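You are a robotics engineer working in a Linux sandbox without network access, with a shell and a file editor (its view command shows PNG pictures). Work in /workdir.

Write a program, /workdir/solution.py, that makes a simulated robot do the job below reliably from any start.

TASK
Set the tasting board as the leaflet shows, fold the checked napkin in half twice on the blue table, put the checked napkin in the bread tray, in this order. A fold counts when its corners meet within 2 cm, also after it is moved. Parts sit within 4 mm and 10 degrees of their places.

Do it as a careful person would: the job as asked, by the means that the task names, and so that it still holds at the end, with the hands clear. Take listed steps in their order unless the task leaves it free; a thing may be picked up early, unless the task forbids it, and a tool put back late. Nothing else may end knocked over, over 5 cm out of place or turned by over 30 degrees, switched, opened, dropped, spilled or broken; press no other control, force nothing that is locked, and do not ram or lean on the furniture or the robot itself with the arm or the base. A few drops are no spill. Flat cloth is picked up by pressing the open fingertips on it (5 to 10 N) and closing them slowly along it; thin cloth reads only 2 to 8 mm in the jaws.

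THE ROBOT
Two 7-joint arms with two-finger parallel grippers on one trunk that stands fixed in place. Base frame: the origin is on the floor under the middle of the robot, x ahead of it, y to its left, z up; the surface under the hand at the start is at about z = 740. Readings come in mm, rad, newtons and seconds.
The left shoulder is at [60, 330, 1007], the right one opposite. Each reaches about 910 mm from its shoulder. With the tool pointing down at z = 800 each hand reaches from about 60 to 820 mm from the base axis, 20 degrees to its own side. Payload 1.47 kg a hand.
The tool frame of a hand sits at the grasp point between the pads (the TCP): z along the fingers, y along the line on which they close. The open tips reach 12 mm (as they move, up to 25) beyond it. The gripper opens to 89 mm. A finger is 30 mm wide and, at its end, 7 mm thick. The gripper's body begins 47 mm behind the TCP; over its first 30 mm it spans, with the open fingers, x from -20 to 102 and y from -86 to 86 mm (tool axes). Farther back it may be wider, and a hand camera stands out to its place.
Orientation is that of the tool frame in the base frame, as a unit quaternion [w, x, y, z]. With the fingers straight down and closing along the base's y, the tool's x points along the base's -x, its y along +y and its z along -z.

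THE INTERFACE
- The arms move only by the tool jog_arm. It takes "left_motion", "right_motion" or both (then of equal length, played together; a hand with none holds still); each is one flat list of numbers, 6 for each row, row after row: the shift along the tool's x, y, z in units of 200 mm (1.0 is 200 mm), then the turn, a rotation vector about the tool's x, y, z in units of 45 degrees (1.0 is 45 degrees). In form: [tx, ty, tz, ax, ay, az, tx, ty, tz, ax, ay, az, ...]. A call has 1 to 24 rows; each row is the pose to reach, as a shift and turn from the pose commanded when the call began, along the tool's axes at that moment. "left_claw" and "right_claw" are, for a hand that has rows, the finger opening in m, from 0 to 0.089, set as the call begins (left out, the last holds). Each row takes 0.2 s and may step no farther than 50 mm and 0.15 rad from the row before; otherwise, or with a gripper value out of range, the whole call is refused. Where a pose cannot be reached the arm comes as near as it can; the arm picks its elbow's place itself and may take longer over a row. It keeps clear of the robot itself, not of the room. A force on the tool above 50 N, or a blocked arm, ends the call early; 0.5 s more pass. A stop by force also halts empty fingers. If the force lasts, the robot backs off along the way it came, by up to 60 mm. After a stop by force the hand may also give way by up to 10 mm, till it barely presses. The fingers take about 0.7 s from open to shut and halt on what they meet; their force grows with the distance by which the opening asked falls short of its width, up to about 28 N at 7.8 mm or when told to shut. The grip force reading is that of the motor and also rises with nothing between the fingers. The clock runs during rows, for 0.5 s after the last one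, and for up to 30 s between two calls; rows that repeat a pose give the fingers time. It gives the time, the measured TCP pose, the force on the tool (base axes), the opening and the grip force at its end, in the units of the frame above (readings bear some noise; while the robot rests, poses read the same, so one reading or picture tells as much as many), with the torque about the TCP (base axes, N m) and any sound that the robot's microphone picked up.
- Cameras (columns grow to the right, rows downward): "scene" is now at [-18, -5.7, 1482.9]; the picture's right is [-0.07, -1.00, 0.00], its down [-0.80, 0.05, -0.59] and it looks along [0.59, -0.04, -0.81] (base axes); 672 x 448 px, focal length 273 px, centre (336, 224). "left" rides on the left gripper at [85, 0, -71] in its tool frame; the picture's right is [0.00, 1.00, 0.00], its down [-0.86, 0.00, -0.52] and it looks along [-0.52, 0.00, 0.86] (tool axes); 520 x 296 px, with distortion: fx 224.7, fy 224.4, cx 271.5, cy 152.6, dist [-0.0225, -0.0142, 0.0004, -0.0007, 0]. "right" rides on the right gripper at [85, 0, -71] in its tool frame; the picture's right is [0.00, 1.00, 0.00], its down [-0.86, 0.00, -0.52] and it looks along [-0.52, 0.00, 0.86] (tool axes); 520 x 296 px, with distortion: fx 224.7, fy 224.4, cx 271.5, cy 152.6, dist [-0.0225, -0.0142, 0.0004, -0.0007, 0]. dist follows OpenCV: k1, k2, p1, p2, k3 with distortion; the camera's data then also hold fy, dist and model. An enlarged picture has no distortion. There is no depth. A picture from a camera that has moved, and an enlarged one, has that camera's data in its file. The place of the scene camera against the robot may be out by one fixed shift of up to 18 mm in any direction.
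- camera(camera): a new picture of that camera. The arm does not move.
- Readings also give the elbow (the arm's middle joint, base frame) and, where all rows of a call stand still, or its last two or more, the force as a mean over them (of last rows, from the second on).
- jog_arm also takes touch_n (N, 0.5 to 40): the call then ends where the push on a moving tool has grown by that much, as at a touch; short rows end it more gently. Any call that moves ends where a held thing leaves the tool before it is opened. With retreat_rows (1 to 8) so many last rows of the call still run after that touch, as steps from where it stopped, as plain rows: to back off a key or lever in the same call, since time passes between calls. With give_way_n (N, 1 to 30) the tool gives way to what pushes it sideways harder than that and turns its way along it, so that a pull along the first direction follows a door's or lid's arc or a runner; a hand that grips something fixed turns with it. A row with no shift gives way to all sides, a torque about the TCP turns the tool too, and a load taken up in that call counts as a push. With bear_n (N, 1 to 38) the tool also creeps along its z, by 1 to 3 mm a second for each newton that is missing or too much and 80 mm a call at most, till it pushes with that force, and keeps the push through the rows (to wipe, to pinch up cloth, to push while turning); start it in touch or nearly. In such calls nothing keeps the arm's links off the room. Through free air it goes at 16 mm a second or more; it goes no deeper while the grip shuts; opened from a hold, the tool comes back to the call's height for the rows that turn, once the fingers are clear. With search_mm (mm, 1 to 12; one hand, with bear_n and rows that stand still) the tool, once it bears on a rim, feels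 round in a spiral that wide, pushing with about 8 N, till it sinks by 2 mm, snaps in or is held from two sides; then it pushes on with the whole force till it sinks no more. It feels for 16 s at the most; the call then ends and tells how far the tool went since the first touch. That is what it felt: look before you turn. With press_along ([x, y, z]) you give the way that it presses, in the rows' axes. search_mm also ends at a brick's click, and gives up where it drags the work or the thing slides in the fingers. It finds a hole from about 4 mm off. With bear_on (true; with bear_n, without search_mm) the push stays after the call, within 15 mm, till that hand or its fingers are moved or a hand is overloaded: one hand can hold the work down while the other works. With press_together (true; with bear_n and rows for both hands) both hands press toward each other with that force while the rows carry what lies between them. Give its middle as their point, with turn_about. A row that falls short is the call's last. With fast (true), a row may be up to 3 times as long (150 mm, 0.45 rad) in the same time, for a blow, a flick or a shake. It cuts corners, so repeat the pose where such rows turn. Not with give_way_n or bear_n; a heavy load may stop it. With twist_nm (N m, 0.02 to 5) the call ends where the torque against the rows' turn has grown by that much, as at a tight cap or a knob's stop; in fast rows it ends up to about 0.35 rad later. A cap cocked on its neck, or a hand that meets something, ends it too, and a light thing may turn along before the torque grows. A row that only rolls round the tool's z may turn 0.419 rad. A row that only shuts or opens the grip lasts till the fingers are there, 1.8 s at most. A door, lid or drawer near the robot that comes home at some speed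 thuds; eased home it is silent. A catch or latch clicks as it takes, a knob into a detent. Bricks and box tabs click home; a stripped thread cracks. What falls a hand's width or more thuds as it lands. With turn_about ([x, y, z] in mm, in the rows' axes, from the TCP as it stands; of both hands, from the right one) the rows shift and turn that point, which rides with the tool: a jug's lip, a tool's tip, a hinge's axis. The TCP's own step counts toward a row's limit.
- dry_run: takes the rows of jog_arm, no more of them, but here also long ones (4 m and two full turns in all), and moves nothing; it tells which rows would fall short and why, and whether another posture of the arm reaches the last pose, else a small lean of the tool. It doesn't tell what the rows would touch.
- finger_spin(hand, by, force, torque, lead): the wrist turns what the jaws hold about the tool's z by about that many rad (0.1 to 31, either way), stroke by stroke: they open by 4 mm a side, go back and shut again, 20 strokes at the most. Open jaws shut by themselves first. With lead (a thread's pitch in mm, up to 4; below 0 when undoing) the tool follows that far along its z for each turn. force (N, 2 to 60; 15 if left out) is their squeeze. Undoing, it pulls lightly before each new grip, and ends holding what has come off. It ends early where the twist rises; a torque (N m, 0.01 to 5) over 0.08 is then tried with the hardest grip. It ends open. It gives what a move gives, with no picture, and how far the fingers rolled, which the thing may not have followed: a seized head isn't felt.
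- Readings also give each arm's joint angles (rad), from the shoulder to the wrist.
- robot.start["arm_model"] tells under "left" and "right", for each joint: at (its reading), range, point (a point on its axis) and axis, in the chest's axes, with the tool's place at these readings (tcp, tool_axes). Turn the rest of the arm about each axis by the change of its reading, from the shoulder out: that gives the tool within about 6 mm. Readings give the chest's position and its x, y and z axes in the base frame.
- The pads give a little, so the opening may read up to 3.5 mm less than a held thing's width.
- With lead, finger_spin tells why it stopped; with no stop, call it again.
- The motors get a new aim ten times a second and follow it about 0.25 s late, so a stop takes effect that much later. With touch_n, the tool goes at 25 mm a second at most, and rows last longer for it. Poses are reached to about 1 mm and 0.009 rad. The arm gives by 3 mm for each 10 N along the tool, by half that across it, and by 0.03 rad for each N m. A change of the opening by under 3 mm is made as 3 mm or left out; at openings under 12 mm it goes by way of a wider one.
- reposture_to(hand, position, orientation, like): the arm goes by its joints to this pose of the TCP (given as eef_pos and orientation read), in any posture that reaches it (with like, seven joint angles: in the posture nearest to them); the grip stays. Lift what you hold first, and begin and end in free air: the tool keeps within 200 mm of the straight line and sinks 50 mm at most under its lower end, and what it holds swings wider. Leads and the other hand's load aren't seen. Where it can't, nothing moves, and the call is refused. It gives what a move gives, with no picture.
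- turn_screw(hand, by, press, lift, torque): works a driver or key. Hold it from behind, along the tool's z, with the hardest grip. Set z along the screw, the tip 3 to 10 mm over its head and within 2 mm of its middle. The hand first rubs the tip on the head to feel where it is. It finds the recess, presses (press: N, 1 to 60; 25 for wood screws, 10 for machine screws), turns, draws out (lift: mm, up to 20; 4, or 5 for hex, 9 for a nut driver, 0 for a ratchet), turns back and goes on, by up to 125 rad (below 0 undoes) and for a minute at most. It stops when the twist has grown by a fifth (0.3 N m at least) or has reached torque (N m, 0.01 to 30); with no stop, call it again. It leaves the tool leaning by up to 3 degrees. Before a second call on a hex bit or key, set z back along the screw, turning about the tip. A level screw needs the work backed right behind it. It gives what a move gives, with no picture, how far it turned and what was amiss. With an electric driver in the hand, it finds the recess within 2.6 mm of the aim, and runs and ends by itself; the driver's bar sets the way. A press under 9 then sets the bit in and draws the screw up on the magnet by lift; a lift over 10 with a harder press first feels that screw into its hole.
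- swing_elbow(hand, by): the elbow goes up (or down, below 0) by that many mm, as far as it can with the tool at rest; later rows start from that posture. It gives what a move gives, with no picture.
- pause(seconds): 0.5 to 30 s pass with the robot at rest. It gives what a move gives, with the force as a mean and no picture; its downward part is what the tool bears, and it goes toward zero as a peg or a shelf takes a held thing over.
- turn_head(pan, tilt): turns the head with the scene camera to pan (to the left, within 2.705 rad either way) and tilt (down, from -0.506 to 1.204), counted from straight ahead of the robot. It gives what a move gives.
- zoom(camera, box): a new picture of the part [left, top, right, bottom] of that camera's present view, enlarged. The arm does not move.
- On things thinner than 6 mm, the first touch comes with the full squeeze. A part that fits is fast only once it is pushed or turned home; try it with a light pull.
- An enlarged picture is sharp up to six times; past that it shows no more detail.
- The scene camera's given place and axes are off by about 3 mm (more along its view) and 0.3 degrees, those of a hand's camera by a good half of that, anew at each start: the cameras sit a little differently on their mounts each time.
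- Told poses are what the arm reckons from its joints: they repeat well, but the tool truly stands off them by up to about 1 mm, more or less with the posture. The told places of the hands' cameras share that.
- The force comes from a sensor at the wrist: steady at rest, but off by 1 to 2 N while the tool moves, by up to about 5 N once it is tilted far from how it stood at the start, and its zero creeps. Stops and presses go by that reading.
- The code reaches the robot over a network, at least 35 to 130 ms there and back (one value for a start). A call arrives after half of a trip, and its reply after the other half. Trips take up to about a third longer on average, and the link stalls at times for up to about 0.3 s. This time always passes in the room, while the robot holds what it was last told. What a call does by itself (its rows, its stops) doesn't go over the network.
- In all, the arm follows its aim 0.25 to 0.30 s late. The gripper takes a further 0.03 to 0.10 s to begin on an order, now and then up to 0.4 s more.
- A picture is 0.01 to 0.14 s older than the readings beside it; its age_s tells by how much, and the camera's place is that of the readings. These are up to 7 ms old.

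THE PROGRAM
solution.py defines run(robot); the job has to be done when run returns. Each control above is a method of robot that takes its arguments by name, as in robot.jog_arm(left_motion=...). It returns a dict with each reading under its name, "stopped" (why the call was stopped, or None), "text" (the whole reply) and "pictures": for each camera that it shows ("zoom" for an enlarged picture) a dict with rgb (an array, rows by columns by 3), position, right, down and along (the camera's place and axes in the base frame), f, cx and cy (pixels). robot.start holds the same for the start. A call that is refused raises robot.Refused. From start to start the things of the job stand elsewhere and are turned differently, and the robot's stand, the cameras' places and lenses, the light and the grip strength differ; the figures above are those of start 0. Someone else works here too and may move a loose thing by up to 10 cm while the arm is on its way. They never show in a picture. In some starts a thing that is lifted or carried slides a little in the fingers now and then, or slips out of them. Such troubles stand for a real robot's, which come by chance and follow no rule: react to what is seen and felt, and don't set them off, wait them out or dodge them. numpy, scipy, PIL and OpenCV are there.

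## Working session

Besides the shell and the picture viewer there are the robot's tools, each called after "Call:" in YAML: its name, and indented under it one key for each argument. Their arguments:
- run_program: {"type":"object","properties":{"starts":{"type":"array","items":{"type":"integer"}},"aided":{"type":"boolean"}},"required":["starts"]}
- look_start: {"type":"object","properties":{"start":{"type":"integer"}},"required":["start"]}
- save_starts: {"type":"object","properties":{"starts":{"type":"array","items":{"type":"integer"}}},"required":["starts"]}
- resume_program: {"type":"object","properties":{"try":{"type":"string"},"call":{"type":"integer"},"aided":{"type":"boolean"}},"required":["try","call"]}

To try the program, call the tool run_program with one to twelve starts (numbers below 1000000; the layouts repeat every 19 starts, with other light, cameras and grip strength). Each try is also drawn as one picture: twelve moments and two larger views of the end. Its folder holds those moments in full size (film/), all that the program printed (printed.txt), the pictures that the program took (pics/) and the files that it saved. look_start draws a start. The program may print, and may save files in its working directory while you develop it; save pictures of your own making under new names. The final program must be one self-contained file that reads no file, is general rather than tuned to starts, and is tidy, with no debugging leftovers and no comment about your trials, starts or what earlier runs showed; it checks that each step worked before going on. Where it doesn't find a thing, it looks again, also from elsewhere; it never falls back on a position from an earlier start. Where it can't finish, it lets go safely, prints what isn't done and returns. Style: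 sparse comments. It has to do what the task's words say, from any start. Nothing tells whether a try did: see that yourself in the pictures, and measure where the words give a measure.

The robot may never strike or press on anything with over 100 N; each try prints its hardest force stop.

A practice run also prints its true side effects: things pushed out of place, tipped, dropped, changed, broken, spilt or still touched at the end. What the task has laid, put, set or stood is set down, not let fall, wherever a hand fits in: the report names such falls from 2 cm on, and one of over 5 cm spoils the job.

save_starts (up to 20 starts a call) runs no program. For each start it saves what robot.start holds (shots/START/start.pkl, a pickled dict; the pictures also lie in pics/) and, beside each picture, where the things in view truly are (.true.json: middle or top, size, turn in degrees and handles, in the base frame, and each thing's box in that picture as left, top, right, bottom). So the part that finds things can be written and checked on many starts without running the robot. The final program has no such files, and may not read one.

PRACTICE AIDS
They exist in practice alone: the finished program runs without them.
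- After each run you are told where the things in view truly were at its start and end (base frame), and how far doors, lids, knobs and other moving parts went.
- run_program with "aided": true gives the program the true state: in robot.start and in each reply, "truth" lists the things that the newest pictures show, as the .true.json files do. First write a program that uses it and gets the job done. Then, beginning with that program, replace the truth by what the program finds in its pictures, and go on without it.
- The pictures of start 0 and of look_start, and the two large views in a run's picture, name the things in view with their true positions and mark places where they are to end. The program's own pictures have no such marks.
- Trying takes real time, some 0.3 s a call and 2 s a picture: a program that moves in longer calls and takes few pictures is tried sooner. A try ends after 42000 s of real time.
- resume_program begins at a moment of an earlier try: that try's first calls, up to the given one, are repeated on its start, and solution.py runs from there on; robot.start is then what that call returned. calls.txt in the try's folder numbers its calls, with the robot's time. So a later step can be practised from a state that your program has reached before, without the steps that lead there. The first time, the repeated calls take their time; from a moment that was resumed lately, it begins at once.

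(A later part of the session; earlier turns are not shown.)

```bash
cd /workdir && cat src/core.py src/cloth.py src/main.py
```

```text
"""Set the tasting board, fold the napkin in half twice and put it in the bread tray.

Lengths are in mm and angles in rad, in the base frame.
"""
import contextlib
import itertools
import math

import cv2
import numpy as np
from scipy import ndimage, sparse
from scipy.sparse.csgraph import dijkstra
from scipy.spatial.transform import Rotation

PI = math.pi
X, Y, UP = np.eye(3)
HANDS = L, R = "left", "right"
TABLE = 740.0
SHOULDERS = {"left": np.array([60.0, 330.0, 1007.0]), "right": np.array([60.0, -330.0, 1007.0])}
ELBOW_OUT = [-0.25, -0.55, -0.6, 2.48, -0.33, 1.15]


class Failed(Exception):
    """A step that could not be done."""


# ---------------------------------------------------------------- geometry

def unit(v):
    v = np.array(v, float)
    return v / np.linalg.norm(v)


def heading(angle):
    return np.array([math.cos(angle), math.sin(angle), 0.0])


def bearing(v):
    return math.atan2(v[1], v[0])


def at_height(p, z):
    return np.array([p[0], p[1], z], float)


def apart(p, q):
    return np.linalg.norm(np.asarray(p)[..., :2] - np.asarray(q)[..., :2], axis=-1)


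def wrap(angle, near=0.0, period=2 * PI):
    return near + (angle - near + period / 2) % period - period / 2


def pose(p, yaw, lean=(0.0, 0.0)):
    """Tool pose: place, turn about the vertical and the way in which the fingertips swing.

    At yaw 0 the jaws close along y and the hand's camera is on the robot's side.
    """
    return np.array([p[0], p[1], p[2], yaw, lean[0], lean[1]], float)


def shifted(P, offset):
    return P + np.r_[offset, np.zeros(6 - len(offset))]


def axes(P):
    tilt = Rotation.from_rotvec([P[5], -P[4], 0.0])
    return (tilt * Rotation.from_rotvec([0.0, 0.0, P[3]])).as_matrix() @ np.diag([-1.0, 1.0, -1.0])


def tip_reach(opening):
    """How far the fingertips stand beyond the TCP."""
    return float(np.interp(opening, [0, 10, 20, 30, 40, 50, 60, 70, 89],
                           [24.6, 25.2, 25.3, 25.0, 24.3, 23.2, 21.4, 19.0, 12.5]))


def middle_yaw(p):
    """The yaw in the middle of the right wrist's range at p."""
    return PI + 0.2 + bearing(p[:3] - SHOULDERS["right"])


def wrist_yaw(yaw, p):
    return wrap(yaw, middle_yaw(p))


def within_reach(hand, p, yaw, below=0.0, lean=np.zeros(3)):
    """The pose with the point `below` the TCP at p, leaning farther outward as the reach demands."""
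    out = unit(at_height(p - SHOULDERS[hand], 0))
    for more in span(0, 0.4, 0.005):
        P, outward = pose(p, yaw, lean + more * out), lean @ out + more
        down = axes(P)[:, 2]
        wrist = p - (below + 247) * down - 76 * (out * math.cos(outward) + UP * math.sin(outward))
        if np.linalg.norm(wrist - SHOULDERS[hand]) < 632:
            break
    return shifted(P, -below * down)


def fingertips_at(p, yaw, opening, lean=(0.0, 0.0)):
    """The pose that puts the lowest edge of the fingertips at p."""
    P = pose(p, yaw, lean)
    tool = axes(P)
    corner = -13 * np.sign(tool[2, 0]) if abs(tool[2, 0]) > 0.03 else 0.0
    return shifted(P, -tool @ [corner, 0, tip_reach(opening)])


# ---------------------------------------------------------------- pictures

class View:
    """A picture with its camera's place, corrected by `shift`."""

    def __init__(self, picture, shift=0.0, camera=None):
        self.camera = camera
        self.rgb = np.asarray(picture["rgb"], np.float32)
        self.eye = np.array(picture["position"], float) + shift
        self.axes = np.array([picture[k] for k in ("right", "down", "along")], float)
        self.focus = np.array([picture["f"], picture.get("fy") or picture["f"]], float)
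        self.centre = np.array([picture["cx"], picture["cy"]], float)
        self.dist = picture.get("dist")

    def project(self, points):
        d = (np.asarray(points, float) - self.eye) @ self.axes.T
        x, y = np.moveaxis(d[..., :2] / np.maximum(d[..., 2:], 1e-3), -1, 0)
        if self.dist is not None:
            k1, k2, p1, p2, k3 = self.dist
            r2 = np.minimum(x * x + y * y, 2.5)
            k = 1 + r2 * (k1 + r2 * (k2 + r2 * k3))
            x, y = (x * k + 2 * p1 * x * y + p2 * (r2 + 2 * x * x),
                    y * k + p1 * (r2 + 2 * y * y) + 2 * p2 * x * y)
        return np.stack([x, y], -1) * self.focus + self.centre

    def at_height(self, p, z):
        """The point at height z that is seen in the same direction as p."""
        return self.eye + (p - self.eye) * (z - self.eye[2]) / (p[..., 2:] - self.eye[2])

    def sees(self, points, margin=1.0):
        uv = self.project(points)
        return np.all((uv >= margin) & (uv <= np.array(self.rgb.shape[1::-1]) - margin), -1)

    def sample(self, points, image=None):
        """What the picture shows at a two-dimensional array of points; zero outside it."""
        uv = np.clip(self.project(points) - 0.5, -9, 9999).astype(np.float32)
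        return cv2.remap(self.rgb if image is None else image, uv[..., 0], uv[..., 1], cv2.INTER_LINEAR)


def grid(origin, u, us, v, vs):
    """Points origin + u * us[i] + v * vs[j], indexed [i, j]."""
    return origin + np.asarray(us)[:, None, None] * u + np.asarray(vs)[None, :, None] * v


def span(low, high, step=1.0):
    return np.arange(low, high + step / 2, step)


def peak(values):
    """Fractional index of the largest value."""
    i = int(np.argmax(values))
    if 0 < i < len(values) - 1:
        a, b, c = values[i - 1:i + 2]
        if a - 2 * b + c < 0:
            return i + 0.5 * (a - c) / (a - 2 * b + c)
    return float(i)


def robust_solve(A, b, scale):
    """Least squares that discounts rows which are off by more than `scale`."""
    w = np.ones(len(b))
    for s in scale * np.array([8, 4, 2, 1, 1, 1]):
        x = np.linalg.lstsq(A * w[:, None], b * w, rcond=None)[0]
        w = 1 / (1 + ((A @ x - b) / s) ** 2)
    return x, np.abs(A @ x - b) < scale


def channels(rgb):
    return np.moveaxis(rgb + 3, -1, 0)


def fingertip_shift(view, tcp, tool, opening):
    """Error of a hand camera's told place, in tool axes, from the outline of the open pads."""
    half, tip = opening / 2, tip_reach(opening)
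    marks = []
    for s in (-1, 1):
        marks += [([x, s * half, tip], [0, -s, 0]) for x in span(-10, 10, 2)]
        marks += [([-15, s * half, tip - z], [-1, 0, 0]) for z in span(6, 26, 2)]
        marks += [([14.1, s * (half + y), tip - 0.9], [0.7, 0, 0.7]) for y in span(2.5, 5.5, 0.5)]
    points = tcp + np.array([m[0] for m in marks]) @ tool.T
    outward = np.array([m[1] for m in marks], float)
    light = np.log(view.rgb.max(2) + 8)
    shift = np.zeros(3)
    for reach in (7.0, 2.0):
        steps = span(-reach, reach, 0.1)
        base = points - tool @ shift
        lines = base[:, None] + steps[None, :, None] * (outward @ tool.T)[:, None]
        rise = ndimage.gaussian_filter1d(view.sample(lines, light), 4, axis=1, order=1)
        found = np.array([peak(r) for r in rise]) * 0.1 - reach
        along = np.array([[1, 0, 0] if n[1] else [0, 1, 0] if n[2] else [0, 0, 1] for n in outward])
        normals = np.cross(along, (base - view.eye) @ tool)
        normals /= np.linalg.norm(normals, axis=1, keepdims=True)
        change, good = robust_solve(normals, -found * (normals * outward).sum(1), 0.25)
        shift += change
    return shift, good.mean()


def colour_gain(rgb):
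    """Channel gains that take out a camera's colour cast, with the blue table as the reference."""
    pixels = np.asarray(rgb, np.float32).reshape(-1, 3)
    blue = pixels[(pixels[:, 2] > 1.35 * pixels[:, 0] + 5) & (pixels[:, 2] > pixels[:, 1] + 5)]
    if len(blue) < 500:
        return np.ones(3, np.float32)
    return np.array([40, 52, 72], np.float32) / np.maximum(np.median(blue, 0), 5)


# ---------------------------------------------------------------- the robot

class Arms:
    """Moves the hands by poses in the base frame and takes calibrated pictures."""

    def __init__(self, robot):
        self.robot = robot
        self.last = robot.start
        self.yaw = {h: PI + s * self.last[h + "_joint angles"][6] for h, s in zip(HANDS, (1, -1))}
        self.lens = {c: self.last["pictures"][c] for c in HANDS + ("scene",)}
        self.gain = {c: colour_gain(p["rgb"]) for c, p in self.lens.items()}
        self.shift = {c: np.zeros(3) for c in self.lens}
        self.asked = {h: self.width(h) for h in HANDS}
        self.mount, self.sightings = {}, []
        for h in HANDS:
            view, tool = View(self.lens[h]), self.tool(h)
            self.mount[h] = ((view.eye - self.tcp(h)) @ tool, view.axes @ tool)

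    def tcp(self, hand):
        return np.array(self.last[hand + "_eef_pos"], float)

    def tool(self, hand):
        w, x, y, z = self.last[hand + "_orientation"]
        return Rotation.from_quat([x, y, z, w]).as_matrix()

    def width(self, hand):
        return self.last[hand + "_width"]

    def holds(self, hand):
        return self.width(hand) > self.asked[hand] + (3 if self.asked[hand] else 1)

    def force(self, hand):
        return np.array(self.last[hand + "_wrist_force"], float)

    def torque(self, hand):
        return np.array(self.last[hand + "_ft_torque"], float) * 1000

    def pose(self, hand):
        tool = self.tool(hand)
        down = tool[:, 2]
        lean = down[:2] * math.acos(np.clip(-down[2], -1, 1)) / max(math.hypot(*down[:2]), 1e-9)
        upright = Rotation.from_rotvec([-lean[1], lean[0], 0]).apply(-tool[:, 0])
        self.yaw[hand] = wrap(bearing(upright), self.yaw[hand])
        return pose(self.tcp(hand), self.yaw[hand], lean)

    def rows(self, hand, path):
        tcp, tool = self.tcp(hand), self.tool(hand)
        rows = [np.r_[(P[:3] - tcp) @ tool / 200, Rotation.from_matrix(tool.T @ axes(P)).as_rotvec() / (PI / 4)]
                for P in path]
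        return [float(v) for v in np.ravel(rows)]

    def play(self, paths, claws=None, **options):
        """Runs equally long paths, a pose for each row. Returns why they were stopped, or None."""
        count = len(next(iter(paths.values())))
        for first in range(0, count, 24):
            call = dict(options)
            for h, path in paths.items():
                call[h + "_motion"] = self.rows(h, path[first:first + 24])
                if claws and h in claws:
                    call[h + "_claw"], self.asked[h] = claws[h] / 1000, claws[h]
            self.last = self.robot.jog_arm(**call)
            for h, path in paths.items():
                goal = path[first:first + 24][-1]
                reached = np.linalg.norm(self.tcp(h) - goal[:3]) < 12
                if reached:
                    self.yaw[h] = goal[3]
                self.pose(h)
                if not (reached or options or self.last["stopped"]):
                    raise Failed(f"the {h} arm does not reach {goal[:3].round()}")
            if self.last["stopped"]:
                if not options:
                    raise Failed(f"an arm was stopped: {self.last['stopped']}")
                return self.last["stopped"]
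        return None

    def follow(self, routes, claws=None, step=40.0, rest=0, **options):
        """Takes the hands together through their waypoints, then waits for `rest` rows."""
        now = {h: self.pose(h) for h in routes}
        paths = {h: [] for h in routes}
        for goals in zip(*routes.values()):
            change = {h: g - now[h] for h, g in zip(routes, goals)}
            count = max(math.ceil(max(np.linalg.norm(c[:3]) / step, (abs(c[3]) + np.linalg.norm(c[4:])) / 0.13, 1))
                        for c in change.values())
            for h, c in change.items():
                paths[h] += [now[h] + c * i / count for i in range(1, count + 1)]
                now[h] = now[h] + c
        return self.play({h: p + p[-1:] * rest for h, p in paths.items()}, claws, **options)

    def move(self, goals, claws=None, **options):
        return self.follow({h: [g] for h, g in goals.items()}, claws, **options)

    def shift_by(self, hands, offset, claws=None, **options):
        return self.move({h: shifted(self.pose(h), offset) for h in hands}, claws, **options)

    def grip(self, claws, rest=3):
        self.shift_by(claws, [0, 0, 0], claws, rest=rest)

    def touch_down(self, goals):
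        """Lowers the hands, one after the other, till the fingertips touch."""
        self.move({h: shifted(P, 11 * UP) for h, P in goals.items()})
        for h, P in goals.items():
            if not self.move({h: shifted(P, -10 * UP)}, touch_n=2.5):
                raise Failed("no surface under the fingertips")

    def park(self, hands=HANDS, yaws=None):
        """Takes the hands up and to the sides, out of the scene camera's way."""
        routes = {}
        for h in hands:
            now = self.pose(h)
            aside = pose([260, 600 if h == "left" else -600, 960], (yaws or {}).get(h, PI))
            routes[h] = [pose(at_height(now, max(now[2], 900)), now[3]), aside]
        self.follow(routes)
        for h in hands:
            joints = list(self.last[h + "_joint angles"])
            if abs(joints[0] - ELBOW_OUT[0]) > 0.3:
                with contextlib.suppress(self.robot.Refused):
                    self.last = self.robot.reposture_to(hand=h, position=self.last[h + "_eef_pos"],
                                                        orientation=self.last[h + "_orientation"],
                                                        like=ELBOW_OUT + joints[6:])

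    def look(self, camera, around=None, radius=0.0, tiles=1):
        """A picture; if `around` is given, enlarged to what lies within `radius` of those points."""
        guess = View(self.lens[camera], self.shift[camera])
        if camera in HANDS:
            place, turn = self.mount[camera]
            guess.eye = self.tcp(camera) + self.tool(camera) @ (place + self.shift[camera])
            guess.axes = turn @ self.tool(camera).T
        if around is None:
            picture = self.robot.camera(camera=camera)["pictures"][camera]
        else:
            square = np.reshape(around, (-1, 1, 3)) + radius * np.array([X + Y, X - Y, Y - X, -X - Y])
            size = np.array(guess.rgb.shape[1::-1])
            uv = np.clip(guess.project(square).reshape(-1, 2), 0, size)
            share = np.clip((np.ptp(uv, axis=0) / size).max(), 1 / 6, 1) / tiles
            grain = math.gcd(*size) if tiles > 1 else size[0]
            tile = np.round(size * math.ceil(share * grain) / grain)
            first = np.clip((uv.min(0) + uv.max(0) - tile * tiles) // 2, 0, size - tile * tiles)
            boxes = [[np.r_[first + tile * [i, j], first + tile * [i + 1, j + 1]].astype(int).tolist()
                      for i in range(tiles)] for j in range(tiles)]
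            parts = [[self.robot.zoom(camera=camera, box=b)["pictures"]["zoom"] for b in row] for row in boxes]
            picture = dict(parts[0][0], rgb=np.vstack([np.hstack([p["rgb"] for p in row]) for row in parts]))
        shift = self.tool(camera) @ self.shift[camera] if camera in HANDS else self.shift[camera]
        view = View(picture, shift, camera)
        view.rgb *= self.gain[camera]
        return view

    def find(self, finder, hand, y, view=None):
        """What `finder` makes of the scene camera's picture or, failing that, of the hand's from over the table at y."""
        with contextlib.suppress(Failed):
            return finder(view or self.look("scene"))
        self.move({hand: pose([500, y + 150, 1130], 1.5 * PI)}, {hand: 89}, rest=2)
        try:
            return finder(self.look(hand))
        finally:
            self.park([hand])

    def calibrate_hand(self, hand):
        """Ties a hand's camera to its fingertips; the jaws are open and over the table."""
        tips = self.tcp(hand) + np.array([[0, s * 45, 0] for s in (-1, 1)]) @ self.tool(hand).T
        self.shift[hand] = np.zeros(3)
        shift, share = fingertip_shift(self.look(hand, tips, 22), self.tcp(hand), self.tool(hand), self.width(hand))
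        if share > 0.4 and np.linalg.norm(shift) < 12:
            self.shift[hand] = shift

    def calibrate_scene(self, view, seen, true):
        """Corrects the scene camera's place by all the points that a hand's camera has measured too."""
        if view.camera != "scene":
            return
        self.sightings += [(np.eye(3) - np.outer(*[unit(s - view.eye)] * 2), t) for s, t in zip(seen, true)]
        A = np.vstack([across for across, _ in self.sightings] + [0.03 * np.eye(3)])
        b = np.concatenate([across @ (p - view.eye) for across, p in self.sightings] + [np.zeros(3)])
        self.shift["scene"] = view.eye + robust_solve(A, b, 1.5)[0] - self.lens["scene"]["position"]


# ---------------------------------------------------------------- seeing the napkin

NAPKIN, CHECK = 360.0, 15.0
CLOTH = TABLE + 1


def largest(mask):
    labels, count = ndimage.label(mask)
    return labels == 1 + np.argmax(np.bincount(labels.ravel())[1:]) if count else mask


class Cloth:
    """The napkin's outline and checks as a picture shows them around a point."""

    def __init__(self, view, near, radius, step=1.0):
        self.view, self.origin, self.radius, self.step = view, np.array(near, float), radius, step
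        steps = span(-radius, radius, step)
        points = grid(self.origin, X, steps, Y, steps)
        r, g, b = channels(cv2.GaussianBlur(view.sample(points), (0, 0), 0.8))
        red = ndimage.binary_opening((r > 2 * g) & (g < 1.4 * b) & (r > 25), np.ones((int(4 / step),) * 2))
        near_red = ndimage.distance_transform_edt(~red) * step < 25 if red.any() else red
        mask = near_red & (r > 0.88 * b) & ((g < 1.33 * b) | (r > 2 * g)) & ((r > 1.3 * g) | (r > 60))
        mask = ndimage.binary_opening(mask & view.sees(points), np.ones((int(3 / step),) * 2))
        self.mask = ndimage.binary_fill_holes(largest(ndimage.binary_closing(mask, np.ones((3, 3)))))
        self.points = points[self.mask]
        self.area = len(self.points) * step ** 2

    def frame(self, turn=0.0):
        """Middle, turn (the one nearest to `turn`) and size of the rectangle round the outline."""
        angle = wrap(math.radians(cv2.minAreaRect(self.points[:, :2].astype(np.float32))[2]), turn, PI / 2)
        ahead, left = heading(angle), heading(angle + PI / 2)
        uv = (self.points - self.origin) @ np.array([ahead, left]).T
        middle = (uv.min(0) + uv.max(0)) / 2
        return self.origin + middle[0] * ahead + middle[1] * left, angle, np.ptp(uv, axis=0)

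    def corner(self, outward):
        if not self.area:
            raise Failed("the napkin is not where it was")
        return self.points[np.argmax(self.points @ outward)] + 0.5 * self.step * unit(outward)

    def covers(self, points):
        index = ((points - self.origin)[..., :2] + self.radius) / self.step
        return ndimage.map_coordinates(self.mask.astype(np.float32), np.moveaxis(index, -1, 0), order=1) > 0.5

    def edge(self, p, outward, reach=25.0):
        """Where the outline crosses the line through p, within `reach` of it."""
        steps = span(-reach, reach, self.step / 2)
        inside = self.covers(p + steps[:, None] * outward)
        if not inside.any() or inside[-1]:
            raise Failed("the napkin's edge is not where it was")
        return p + steps[np.flatnonzero(inside)[-1]] * outward

    def check_line(self, p, along, sign=None):
        """The border between two checks nearest to p, and its sign: +1 where red follows white."""
        steps = span(-2.2 * CHECK, 2.2 * CHECK, 0.5)
        r, g, b = channels(self.view.sample(grid(p, along, steps, np.cross(UP, along), span(-10, 10, 0.5))))
        redness, window = np.log(r / g).mean(1), np.hanning(len(steps))
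        wave = np.sum(window * (redness - np.average(redness, weights=window)) * np.exp(-1j * PI * steps / CHECK))
        rising = -np.angle(wave) * CHECK / PI - CHECK / 2
        offsets = {1: wrap(rising, 0, 2 * CHECK), -1: wrap(rising + CHECK, 0, 2 * CHECK)}
        sign = sign or min(offsets, key=lambda s: abs(offsets[s]))
        return p + offsets[sign] * along, sign


def find_napkin(arms, folds, turn=0.0):
    """The napkin, which has to have the size that so many folds give it."""
    def outline(view):
        napkin = Cloth(view, [520, 100, CLOTH + 4 * folds], 600, 2.0)
        if napkin.area < 8000:
            raise Failed("the napkin is not in sight")
        middle, _, size = napkin.frame()
        radius = np.linalg.norm(size) / 2 + 10
        napkin = Cloth(arms.look(view.camera, middle, radius), middle, radius + 20)
        wanted = NAPKIN / np.array([[1, 1], [1, 2], [2, 2]][folds])
        if np.abs(napkin.frame(turn)[2] - 1.03 * wanted).max() > 25 or napkin.area < 0.8 * wanted.prod():
            raise Failed(f"the napkin does not lie {('open', 'folded once', 'folded twice')[folds]}")
        return napkin

    return arms.find(outline, L, 60)


# ---------------------------------------------------------------- the job

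def run(robot):
    arms = Arms(robot)
    to_do = ["set the tasting board", "fold the napkin", "put the napkin in the tray"]
    try:
        arms.calibrate_hand(R)
        arms.park([L])
        set_board(arms)
        to_do.pop(0)
        angle = fold_napkin(arms)
        to_do.pop(0)
        put_in_tray(arms, angle)
    except (Failed, robot.Refused) as problem:
        print(f"Stopped: {problem}. Not done: {', '.join(to_do)}.")
        with contextlib.suppress(Failed, robot.Refused):
            make_safe(arms)
            arms.park()
```

```bash
cd /workdir && cat src/napkin.py
```

```text
# ---------------------------------------------------------------- folding the napkin

SHUT = tip_reach(0)
BITE = 21.0


class Strip:
    """The once-folded napkin: u counts from its near end, v from its open edge to the crease."""

    def __init__(self, middle, angle=PI / 4):
        self.middle, self.angle = middle, angle
        self.along, self.across = heading(angle), heading(angle - PI / 2)

    def point(self, u, v, z=0.0):
        return self.middle + (u - NAPKIN / 2) * self.along + (v - NAPKIN / 4) * self.across + z * UP

    def hold(self, hand, p, degrees, lean):
        """The pose with the shut fingertips at p, turned by so many degrees against the strip."""
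        return within_reach(hand, p, self.angle + math.radians(degrees), SHUT, lean)


def place_for_strip(view):
    """A free stretch of table on which both arms reach the once-folded napkin."""
    points = grid(CLOTH * UP, X, span(100, 1000, 4), Y, span(-600, 600, 4))
    rgb = view.sample(points)
    table = table_top(rgb)
    napkin = ndimage.binary_dilation(Cloth(view, [520, 0, CLOTH], 600, 2.0).covers(points), iterations=2)
    free = ndimage.binary_closing(is_table(rgb) | napkin, iterations=2) | ~ndimage.binary_erosion(table, iterations=6)
    strips = Strip(grid(CLOTH * UP, X, span(440, 620, 5), Y, span(-160, 160, 5)).reshape(-1, 3))

    def room(mask, vs):
        inside = 4 * (ndimage.distance_transform_edt(mask) - ndimage.distance_transform_edt(~mask))
        covered = np.array([strips.point(u, v) for u in span(0, 375, 15) for v in vs])
        index = np.moveaxis((covered - points[0, 0])[..., :2] / 4, -1, 0)
        return ndimage.map_coordinates(inside, index, order=1, mode="nearest").min(0)

    cramped = np.maximum(25 - room(table, [-5, 185]), 0) + np.maximum(25 - room(free, span(-45, 195, 15)), 0)
    stretch = np.maximum(apart(strips.point(352, 151), SHOULDERS[R]) - 700, 0)
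    return Strip(strips.middle[np.argmin(3 * cramped + stretch + apart(strips.middle, [480, -40]) / 10)])


def pinch(arms, goals, opening, stride, drift=np.zeros(3)):
    """Presses the open fingertips on the cloth and closes them along it. Returns the poses at the pinch.

    With `drift` the hand moves along, so that the finger on that side stays put.
    """
    def pressing(gap):
        now = {}
        for h, P in goals.items():
            down = axes(P)[:, 2]
            now[h] = shifted(P, drift * (opening - max(gap, 6)) / 2 + down * (arms.tcp(h)[2] - P[2]) / down[2])
        return now

    arms.touch_down(goals)
    arms.move(pressing(opening), rest=3, bear_n=7)
    for gap in [*np.linspace(opening, 14, math.ceil((opening - 14) / stride) + 1)[1:], 0]:
        arms.play({h: [P] for h, P in pressing(gap).items()}, {h: gap for h in goals}, bear_n=7)
    arms.grip({h: 0 for h in goals}, rest=0)
    base = pressing(0)
    arms.move({h: shifted(P, 12 * UP) for h, P in base.items()})
    check_hold(arms, goals)
    return base


def check_hold(arms, hands):
    if not all(arms.holds(h) for h in hands):
        raise Failed("the napkin is not in the fingers")


def let_go(arms, hands):
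    arms.grip({h: 24 for h in hands}, rest=2)
    arms.shift_by(hands, 100 * UP)


def pinch_fold(arms, hand, spot, inward, yaw):
    """Pinches a folded edge, shallowly so that the layers keep their places. Returns the pose and the way inward."""
    def over(p, turn=0.0):
        return fingertips_at(p, min(yaw + turn, 2 * PI + bearing(p - SHOULDERS[hand])), opening)

    spot, toward_camera, opening = at_height(spot, CLOTH + 6), -heading(yaw), BITE + 8
    arms.follow({hand: [over(spot + 120 * UP), over(spot + 60 * UP)]}, {hand: opening}, rest=2)
    close = Cloth(arms.look(hand), spot, 110, 0.5)
    ends = [close.edge(spot + s * toward_camera, -inward, 15) for s in (-5, 55)]
    turn = wrap(bearing(ends[1] - ends[0]) - bearing(toward_camera))
    inward = heading(bearing(inward) + turn)
    goal = over(at_height(ends[0] + 5 * toward_camera + (BITE - opening / 2) * inward, CLOTH + 1), turn)
    return pinch(arms, {hand: goal}, opening, 12, inward)[hand], inward


def middle_line(arms, napkin):
    """Poses for pinching the open napkin at both ends of its middle line, measured by the hands' cameras."""
    middle, angle, size = napkin.frame()
    ahead, left = heading(angle), heading(angle + PI / 2)
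    outward, inward_yaw = {L: left, R: -left}, {L: PI / 2, R: 1.5 * PI}
    arms.move({h: pose(at_height(middle + o * (size[1] / 2 - 10), 890), inward_yaw[h] + angle)
               for h, o in outward.items()}, {L: 89, R: 89}, rest=2)
    seen, corners, spots, sign = [], [], {}, None
    for h, o in outward.items():
        arms.calibrate_hand(h)
        side = Cloth(arms.look(h), middle + o * size[1] / 2, 250)
        seen += [napkin.corner(o + ahead), napkin.corner(o - ahead)]
        corners += [side.corner(o + ahead), side.corner(o - ahead)]
        spots[h], sign = side.check_line(side.edge(np.mean(corners[-2:], 0), o) - 20.5 * o, ahead, sign)
    if apart(seen, corners).max() > 22:
        raise Failed("the napkin is not where it was")
    turn = bearing(spots[L] - spots[R]) - PI / 2
    goals = {h: fingertips_at(p, inward_yaw[h] + turn, 40) for h, p in spots.items()}
    arms.move({h: shifted(P, 45 * UP) for h, P in goals.items()}, {L: 40, R: 40}, rest=1)
    for h, o in outward.items():
        close, edge = Cloth(arms.look(h), spots[h], 70, 0.5), spots[h] + 20.5 * o
        if apart([close.edge(edge, o, 10), close.check_line(spots[h], ahead, sign)[0]], [edge, spots[h]]).max() > 4:
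            raise Failed("the napkin is not where it was")
    arms.calibrate_scene(napkin.view, seen, corners)
    return goals


def first_fold(arms):
    """Lifts the napkin by its middle line, turns it and lays it down doubled; the right hand keeps hold."""
    arms.park(yaws={L: PI / 2, R: 1.5 * PI})
    napkin = find_napkin(arms, folds=0)
    strip = place_for_strip(arms.look("scene"))
    base = pinch(arms, middle_line(arms, napkin), 40, 40)
    centre, turn = (base[L][:3] + base[R][:3]) / 2, strip.angle - base[L][3]
    way = [(centre + t * (strip.point(180, -67) - centre), t, 197) for t in np.linspace(0, 1, 6)]
    way += [(strip.point(180, v), 1, z) for v, z in ((-42, 168), (9, 122), (60, 71), (103, 34), (137, 14), (158, 10))]
    routes = {h: [] for h in HANDS}
    for (p, share, z), (h, P) in itertools.product(way, base.items()):
        tips = p + Rotation.from_rotvec(share * turn * UP).apply(P[:3] - centre)
        routes[h].append(within_reach(h, at_height(tips, P[2] - SHUT + z), P[3] + share * turn, SHUT))
    arms.follow(routes, step=20)
    let_go(arms, [L])
    return strip


def take_open_corner(arms, strip):
    """Stands the strip's near end on edge with the right hand, so that the left can grip both layers by their faces."""
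    def raised(u, v, share):
        return foot + Rotation.from_rotvec(-share * PI / 2 * hinge).apply(strip.point(u, v) - foot)

    foot, hinge, left = strip.point(10, 0), heading(strip.angle - PI / 4), heading(strip.angle + PI / 4)
    raising = [strip.hold(R, raised(20, 158, t) + 10 * (1 - t) * UP, 180 - 45 * t, -0.6 * t * hinge)
               for t in span(0, 1, 0.25)]
    arms.follow({R: raising[1:]}, step=15, rest=2)
    goal = strip.hold(L, raised(31, 52, 1) - 4 * left, 135, hinge)
    before = shifted(goal, -55 * axes(goal)[:, 2])
    approach = [pose(at_height(before[:3] + 40 * hinge + 190 * left, 900), goal[3]),
                shifted(before, 40 * left + 50 * UP), before]
    arms.follow({L: approach}, {L: 85})
    arms.move({L: goal}, step=15, rest=1)
    for opening in (60, 40, 20, 0, 0):
        arms.grip({L: opening}, rest=0)
    try:
        check_hold(arms, HANDS)
    except Failed:
        arms.grip({L: 60})
        arms.follow({L: approach[::-1]})
        arms.follow({R: raising[::-1]}, step=15)
        raise


def second_fold(arms, strip):
    """Carries the strip's near end over onto its far end, by the crease and by the open corner."""
    arms.park([L] if arms.holds(R) else HANDS)
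    seen = Strip(*find_napkin(arms, 1, strip.angle).frame(strip.angle)[:2])
    if not arms.holds(R) or apart(seen.middle, strip.middle) > 20:
        strip = Strip(seen.point(175, 92), seen.angle)
        let_go(arms, [R])
        pinch_fold(arms, R, strip.point(20, 176), -strip.across, strip.angle + PI)
    take_open_corner(arms, strip)
    crease = [(130, 146, 120, 90, 0.5), (200, 151, 125, 65, 0.3), (280, 151, 95, 40, 0.15),
              (337, 151, 45, 28, 0), (352, 151, 14, 25, 0)]
    corner = [(110, 49, 100, 0.55, 0), (200, 49, 125, 0.5, 0), (280, 49, 95, 0.45, 0.15),
              (328, 49, 45, 0.45, 0.25), (343, 49, 18, 0.45, 0.25)]
    along, across = strip.along, strip.across
    arms.follow({R: [strip.hold(R, strip.point(*p), turn, -lean * across) for *p, turn, lean in crease],
                 L: [strip.hold(L, strip.point(*p), 90, lean * across - back * along) for *p, lean, back in corner]},
                step=20)
    arms.grip({L: 16, R: 24}, rest=1)
    out = -arms.tool(L)[:, 2]
    away = {R: (25 * UP, 70 * UP - 20 * along, 130 * UP - 120 * along),
            L: (25 * out + 10 * along, 70 * out + 20 * along, 150 * out - 40 * across)}
    arms.follow({h: [shifted(arms.pose(h), step) for step in away[h]] for h in HANDS}, step=15)
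    arms.park()
    return find_napkin(arms, 2, strip.angle).frame(strip.angle)[1]


def fold_napkin(arms):
    """Folds the napkin twice. Returns the bearing from its second fold to its loose ends."""
    strip = attempt(arms, lambda _: first_fold(arms))
    return attempt(arms, lambda _: second_fold(arms, strip), 3)


# ---------------------------------------------------------------- putting the napkin in the tray

TRAY_SIZE, TRAY_RIM = (255.0, 255.0), 770.0


class Tray:
    """The bread tray; `way` is the direction across it that points most to the left."""

    def __init__(self, view):
        self.centre, self.angle = find_block(view, TRAY_SIZE, TRAY_RIM, "tray")
        self.centre, self.angle, _ = self.fit(view, (14, 6, 4))
        self.way = heading(wrap(self.angle, PI / 2, PI / 2))

    def fit(self, view, reaches):
        marks = outline_marks(view, self.centre, self.angle, TRAY_SIZE)
        return fit_edges(view, self.centre, self.angle, marks, reaches, 2.0)

    def distance(self, p):
        """How far p is outside the tray's outline."""
        return np.abs((p - self.centre) @ np.c_[self.way, np.cross(UP, self.way)]).max(-1) - TRAY_SIZE[0] / 2


def tow(start, turn, tray):
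    """Poses that draw the napkin behind the hand, round in a curve and over the rim to the tray's middle."""
    middle, yaw, route = start[:3] - 100 * heading(turn), start[3] - turn, []
    for _ in range(300):
        rest = tray.centre - 25 * tray.way - middle
        ahead, aside = rest @ tray.way, rest @ np.cross(UP, tray.way)
        if ahead < 2:
            break
        turn += np.clip(bearing(tray.way) + math.atan2(aside, max(35, 0.35 * ahead)) - turn, -0.078, 0.078)
        middle = middle + 5 * heading(turn)
        z = start[2] + np.interp(ahead, [5, 50], [15, 45])
        route.append(pose(at_height(middle + 100 * heading(turn), z), yaw + turn))
    return route[::-4][::-1]


def put_in_tray(arms, angle):
    """Takes the folded napkin by its second fold and draws it, low, into the tray."""
    def look():
        arms.park(yaws={L: 1.5 * PI})
        tray, napkin = arms.find(Tray, L, 430), find_napkin(arms, 2, angle)
        return tray, napkin, tray.distance(napkin.points).max() < 0

    def carry(_):
        nonlocal angle
        tray, napkin, done = look()
        if done:
            return
        middle, angle, size = napkin.frame(angle)
        base, inward = pinch_fold(arms, L, middle - heading(angle) * size[0] / 2, heading(angle), angle + 1.5 * PI)
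        route = [shifted(base, 28 * UP - 6 * inward)] + tow(base, bearing(inward) + PI, tray)
        rim = max(1, int(np.argmax([tray.distance(P[:3]) < 45 for P in route])))
        try:
            arms.follow({L: route[:rim]}, step=20)
            check_hold(arms, [L])
            centre, _, count = tray.fit(arms.look("scene"), (6, 4))
            if count < 25 or apart(centre, tray.centre) > 10:
                raise Failed("the tray is not where it was")
            arms.follow({L: route[rim:]}, step=20)
        finally:
            angle += arms.pose(L)[3] - base[3]
        let_go(arms, [L])
        if not look()[2]:
            raise Failed("the napkin does not lie in the tray")

    attempt(arms, carry)
```

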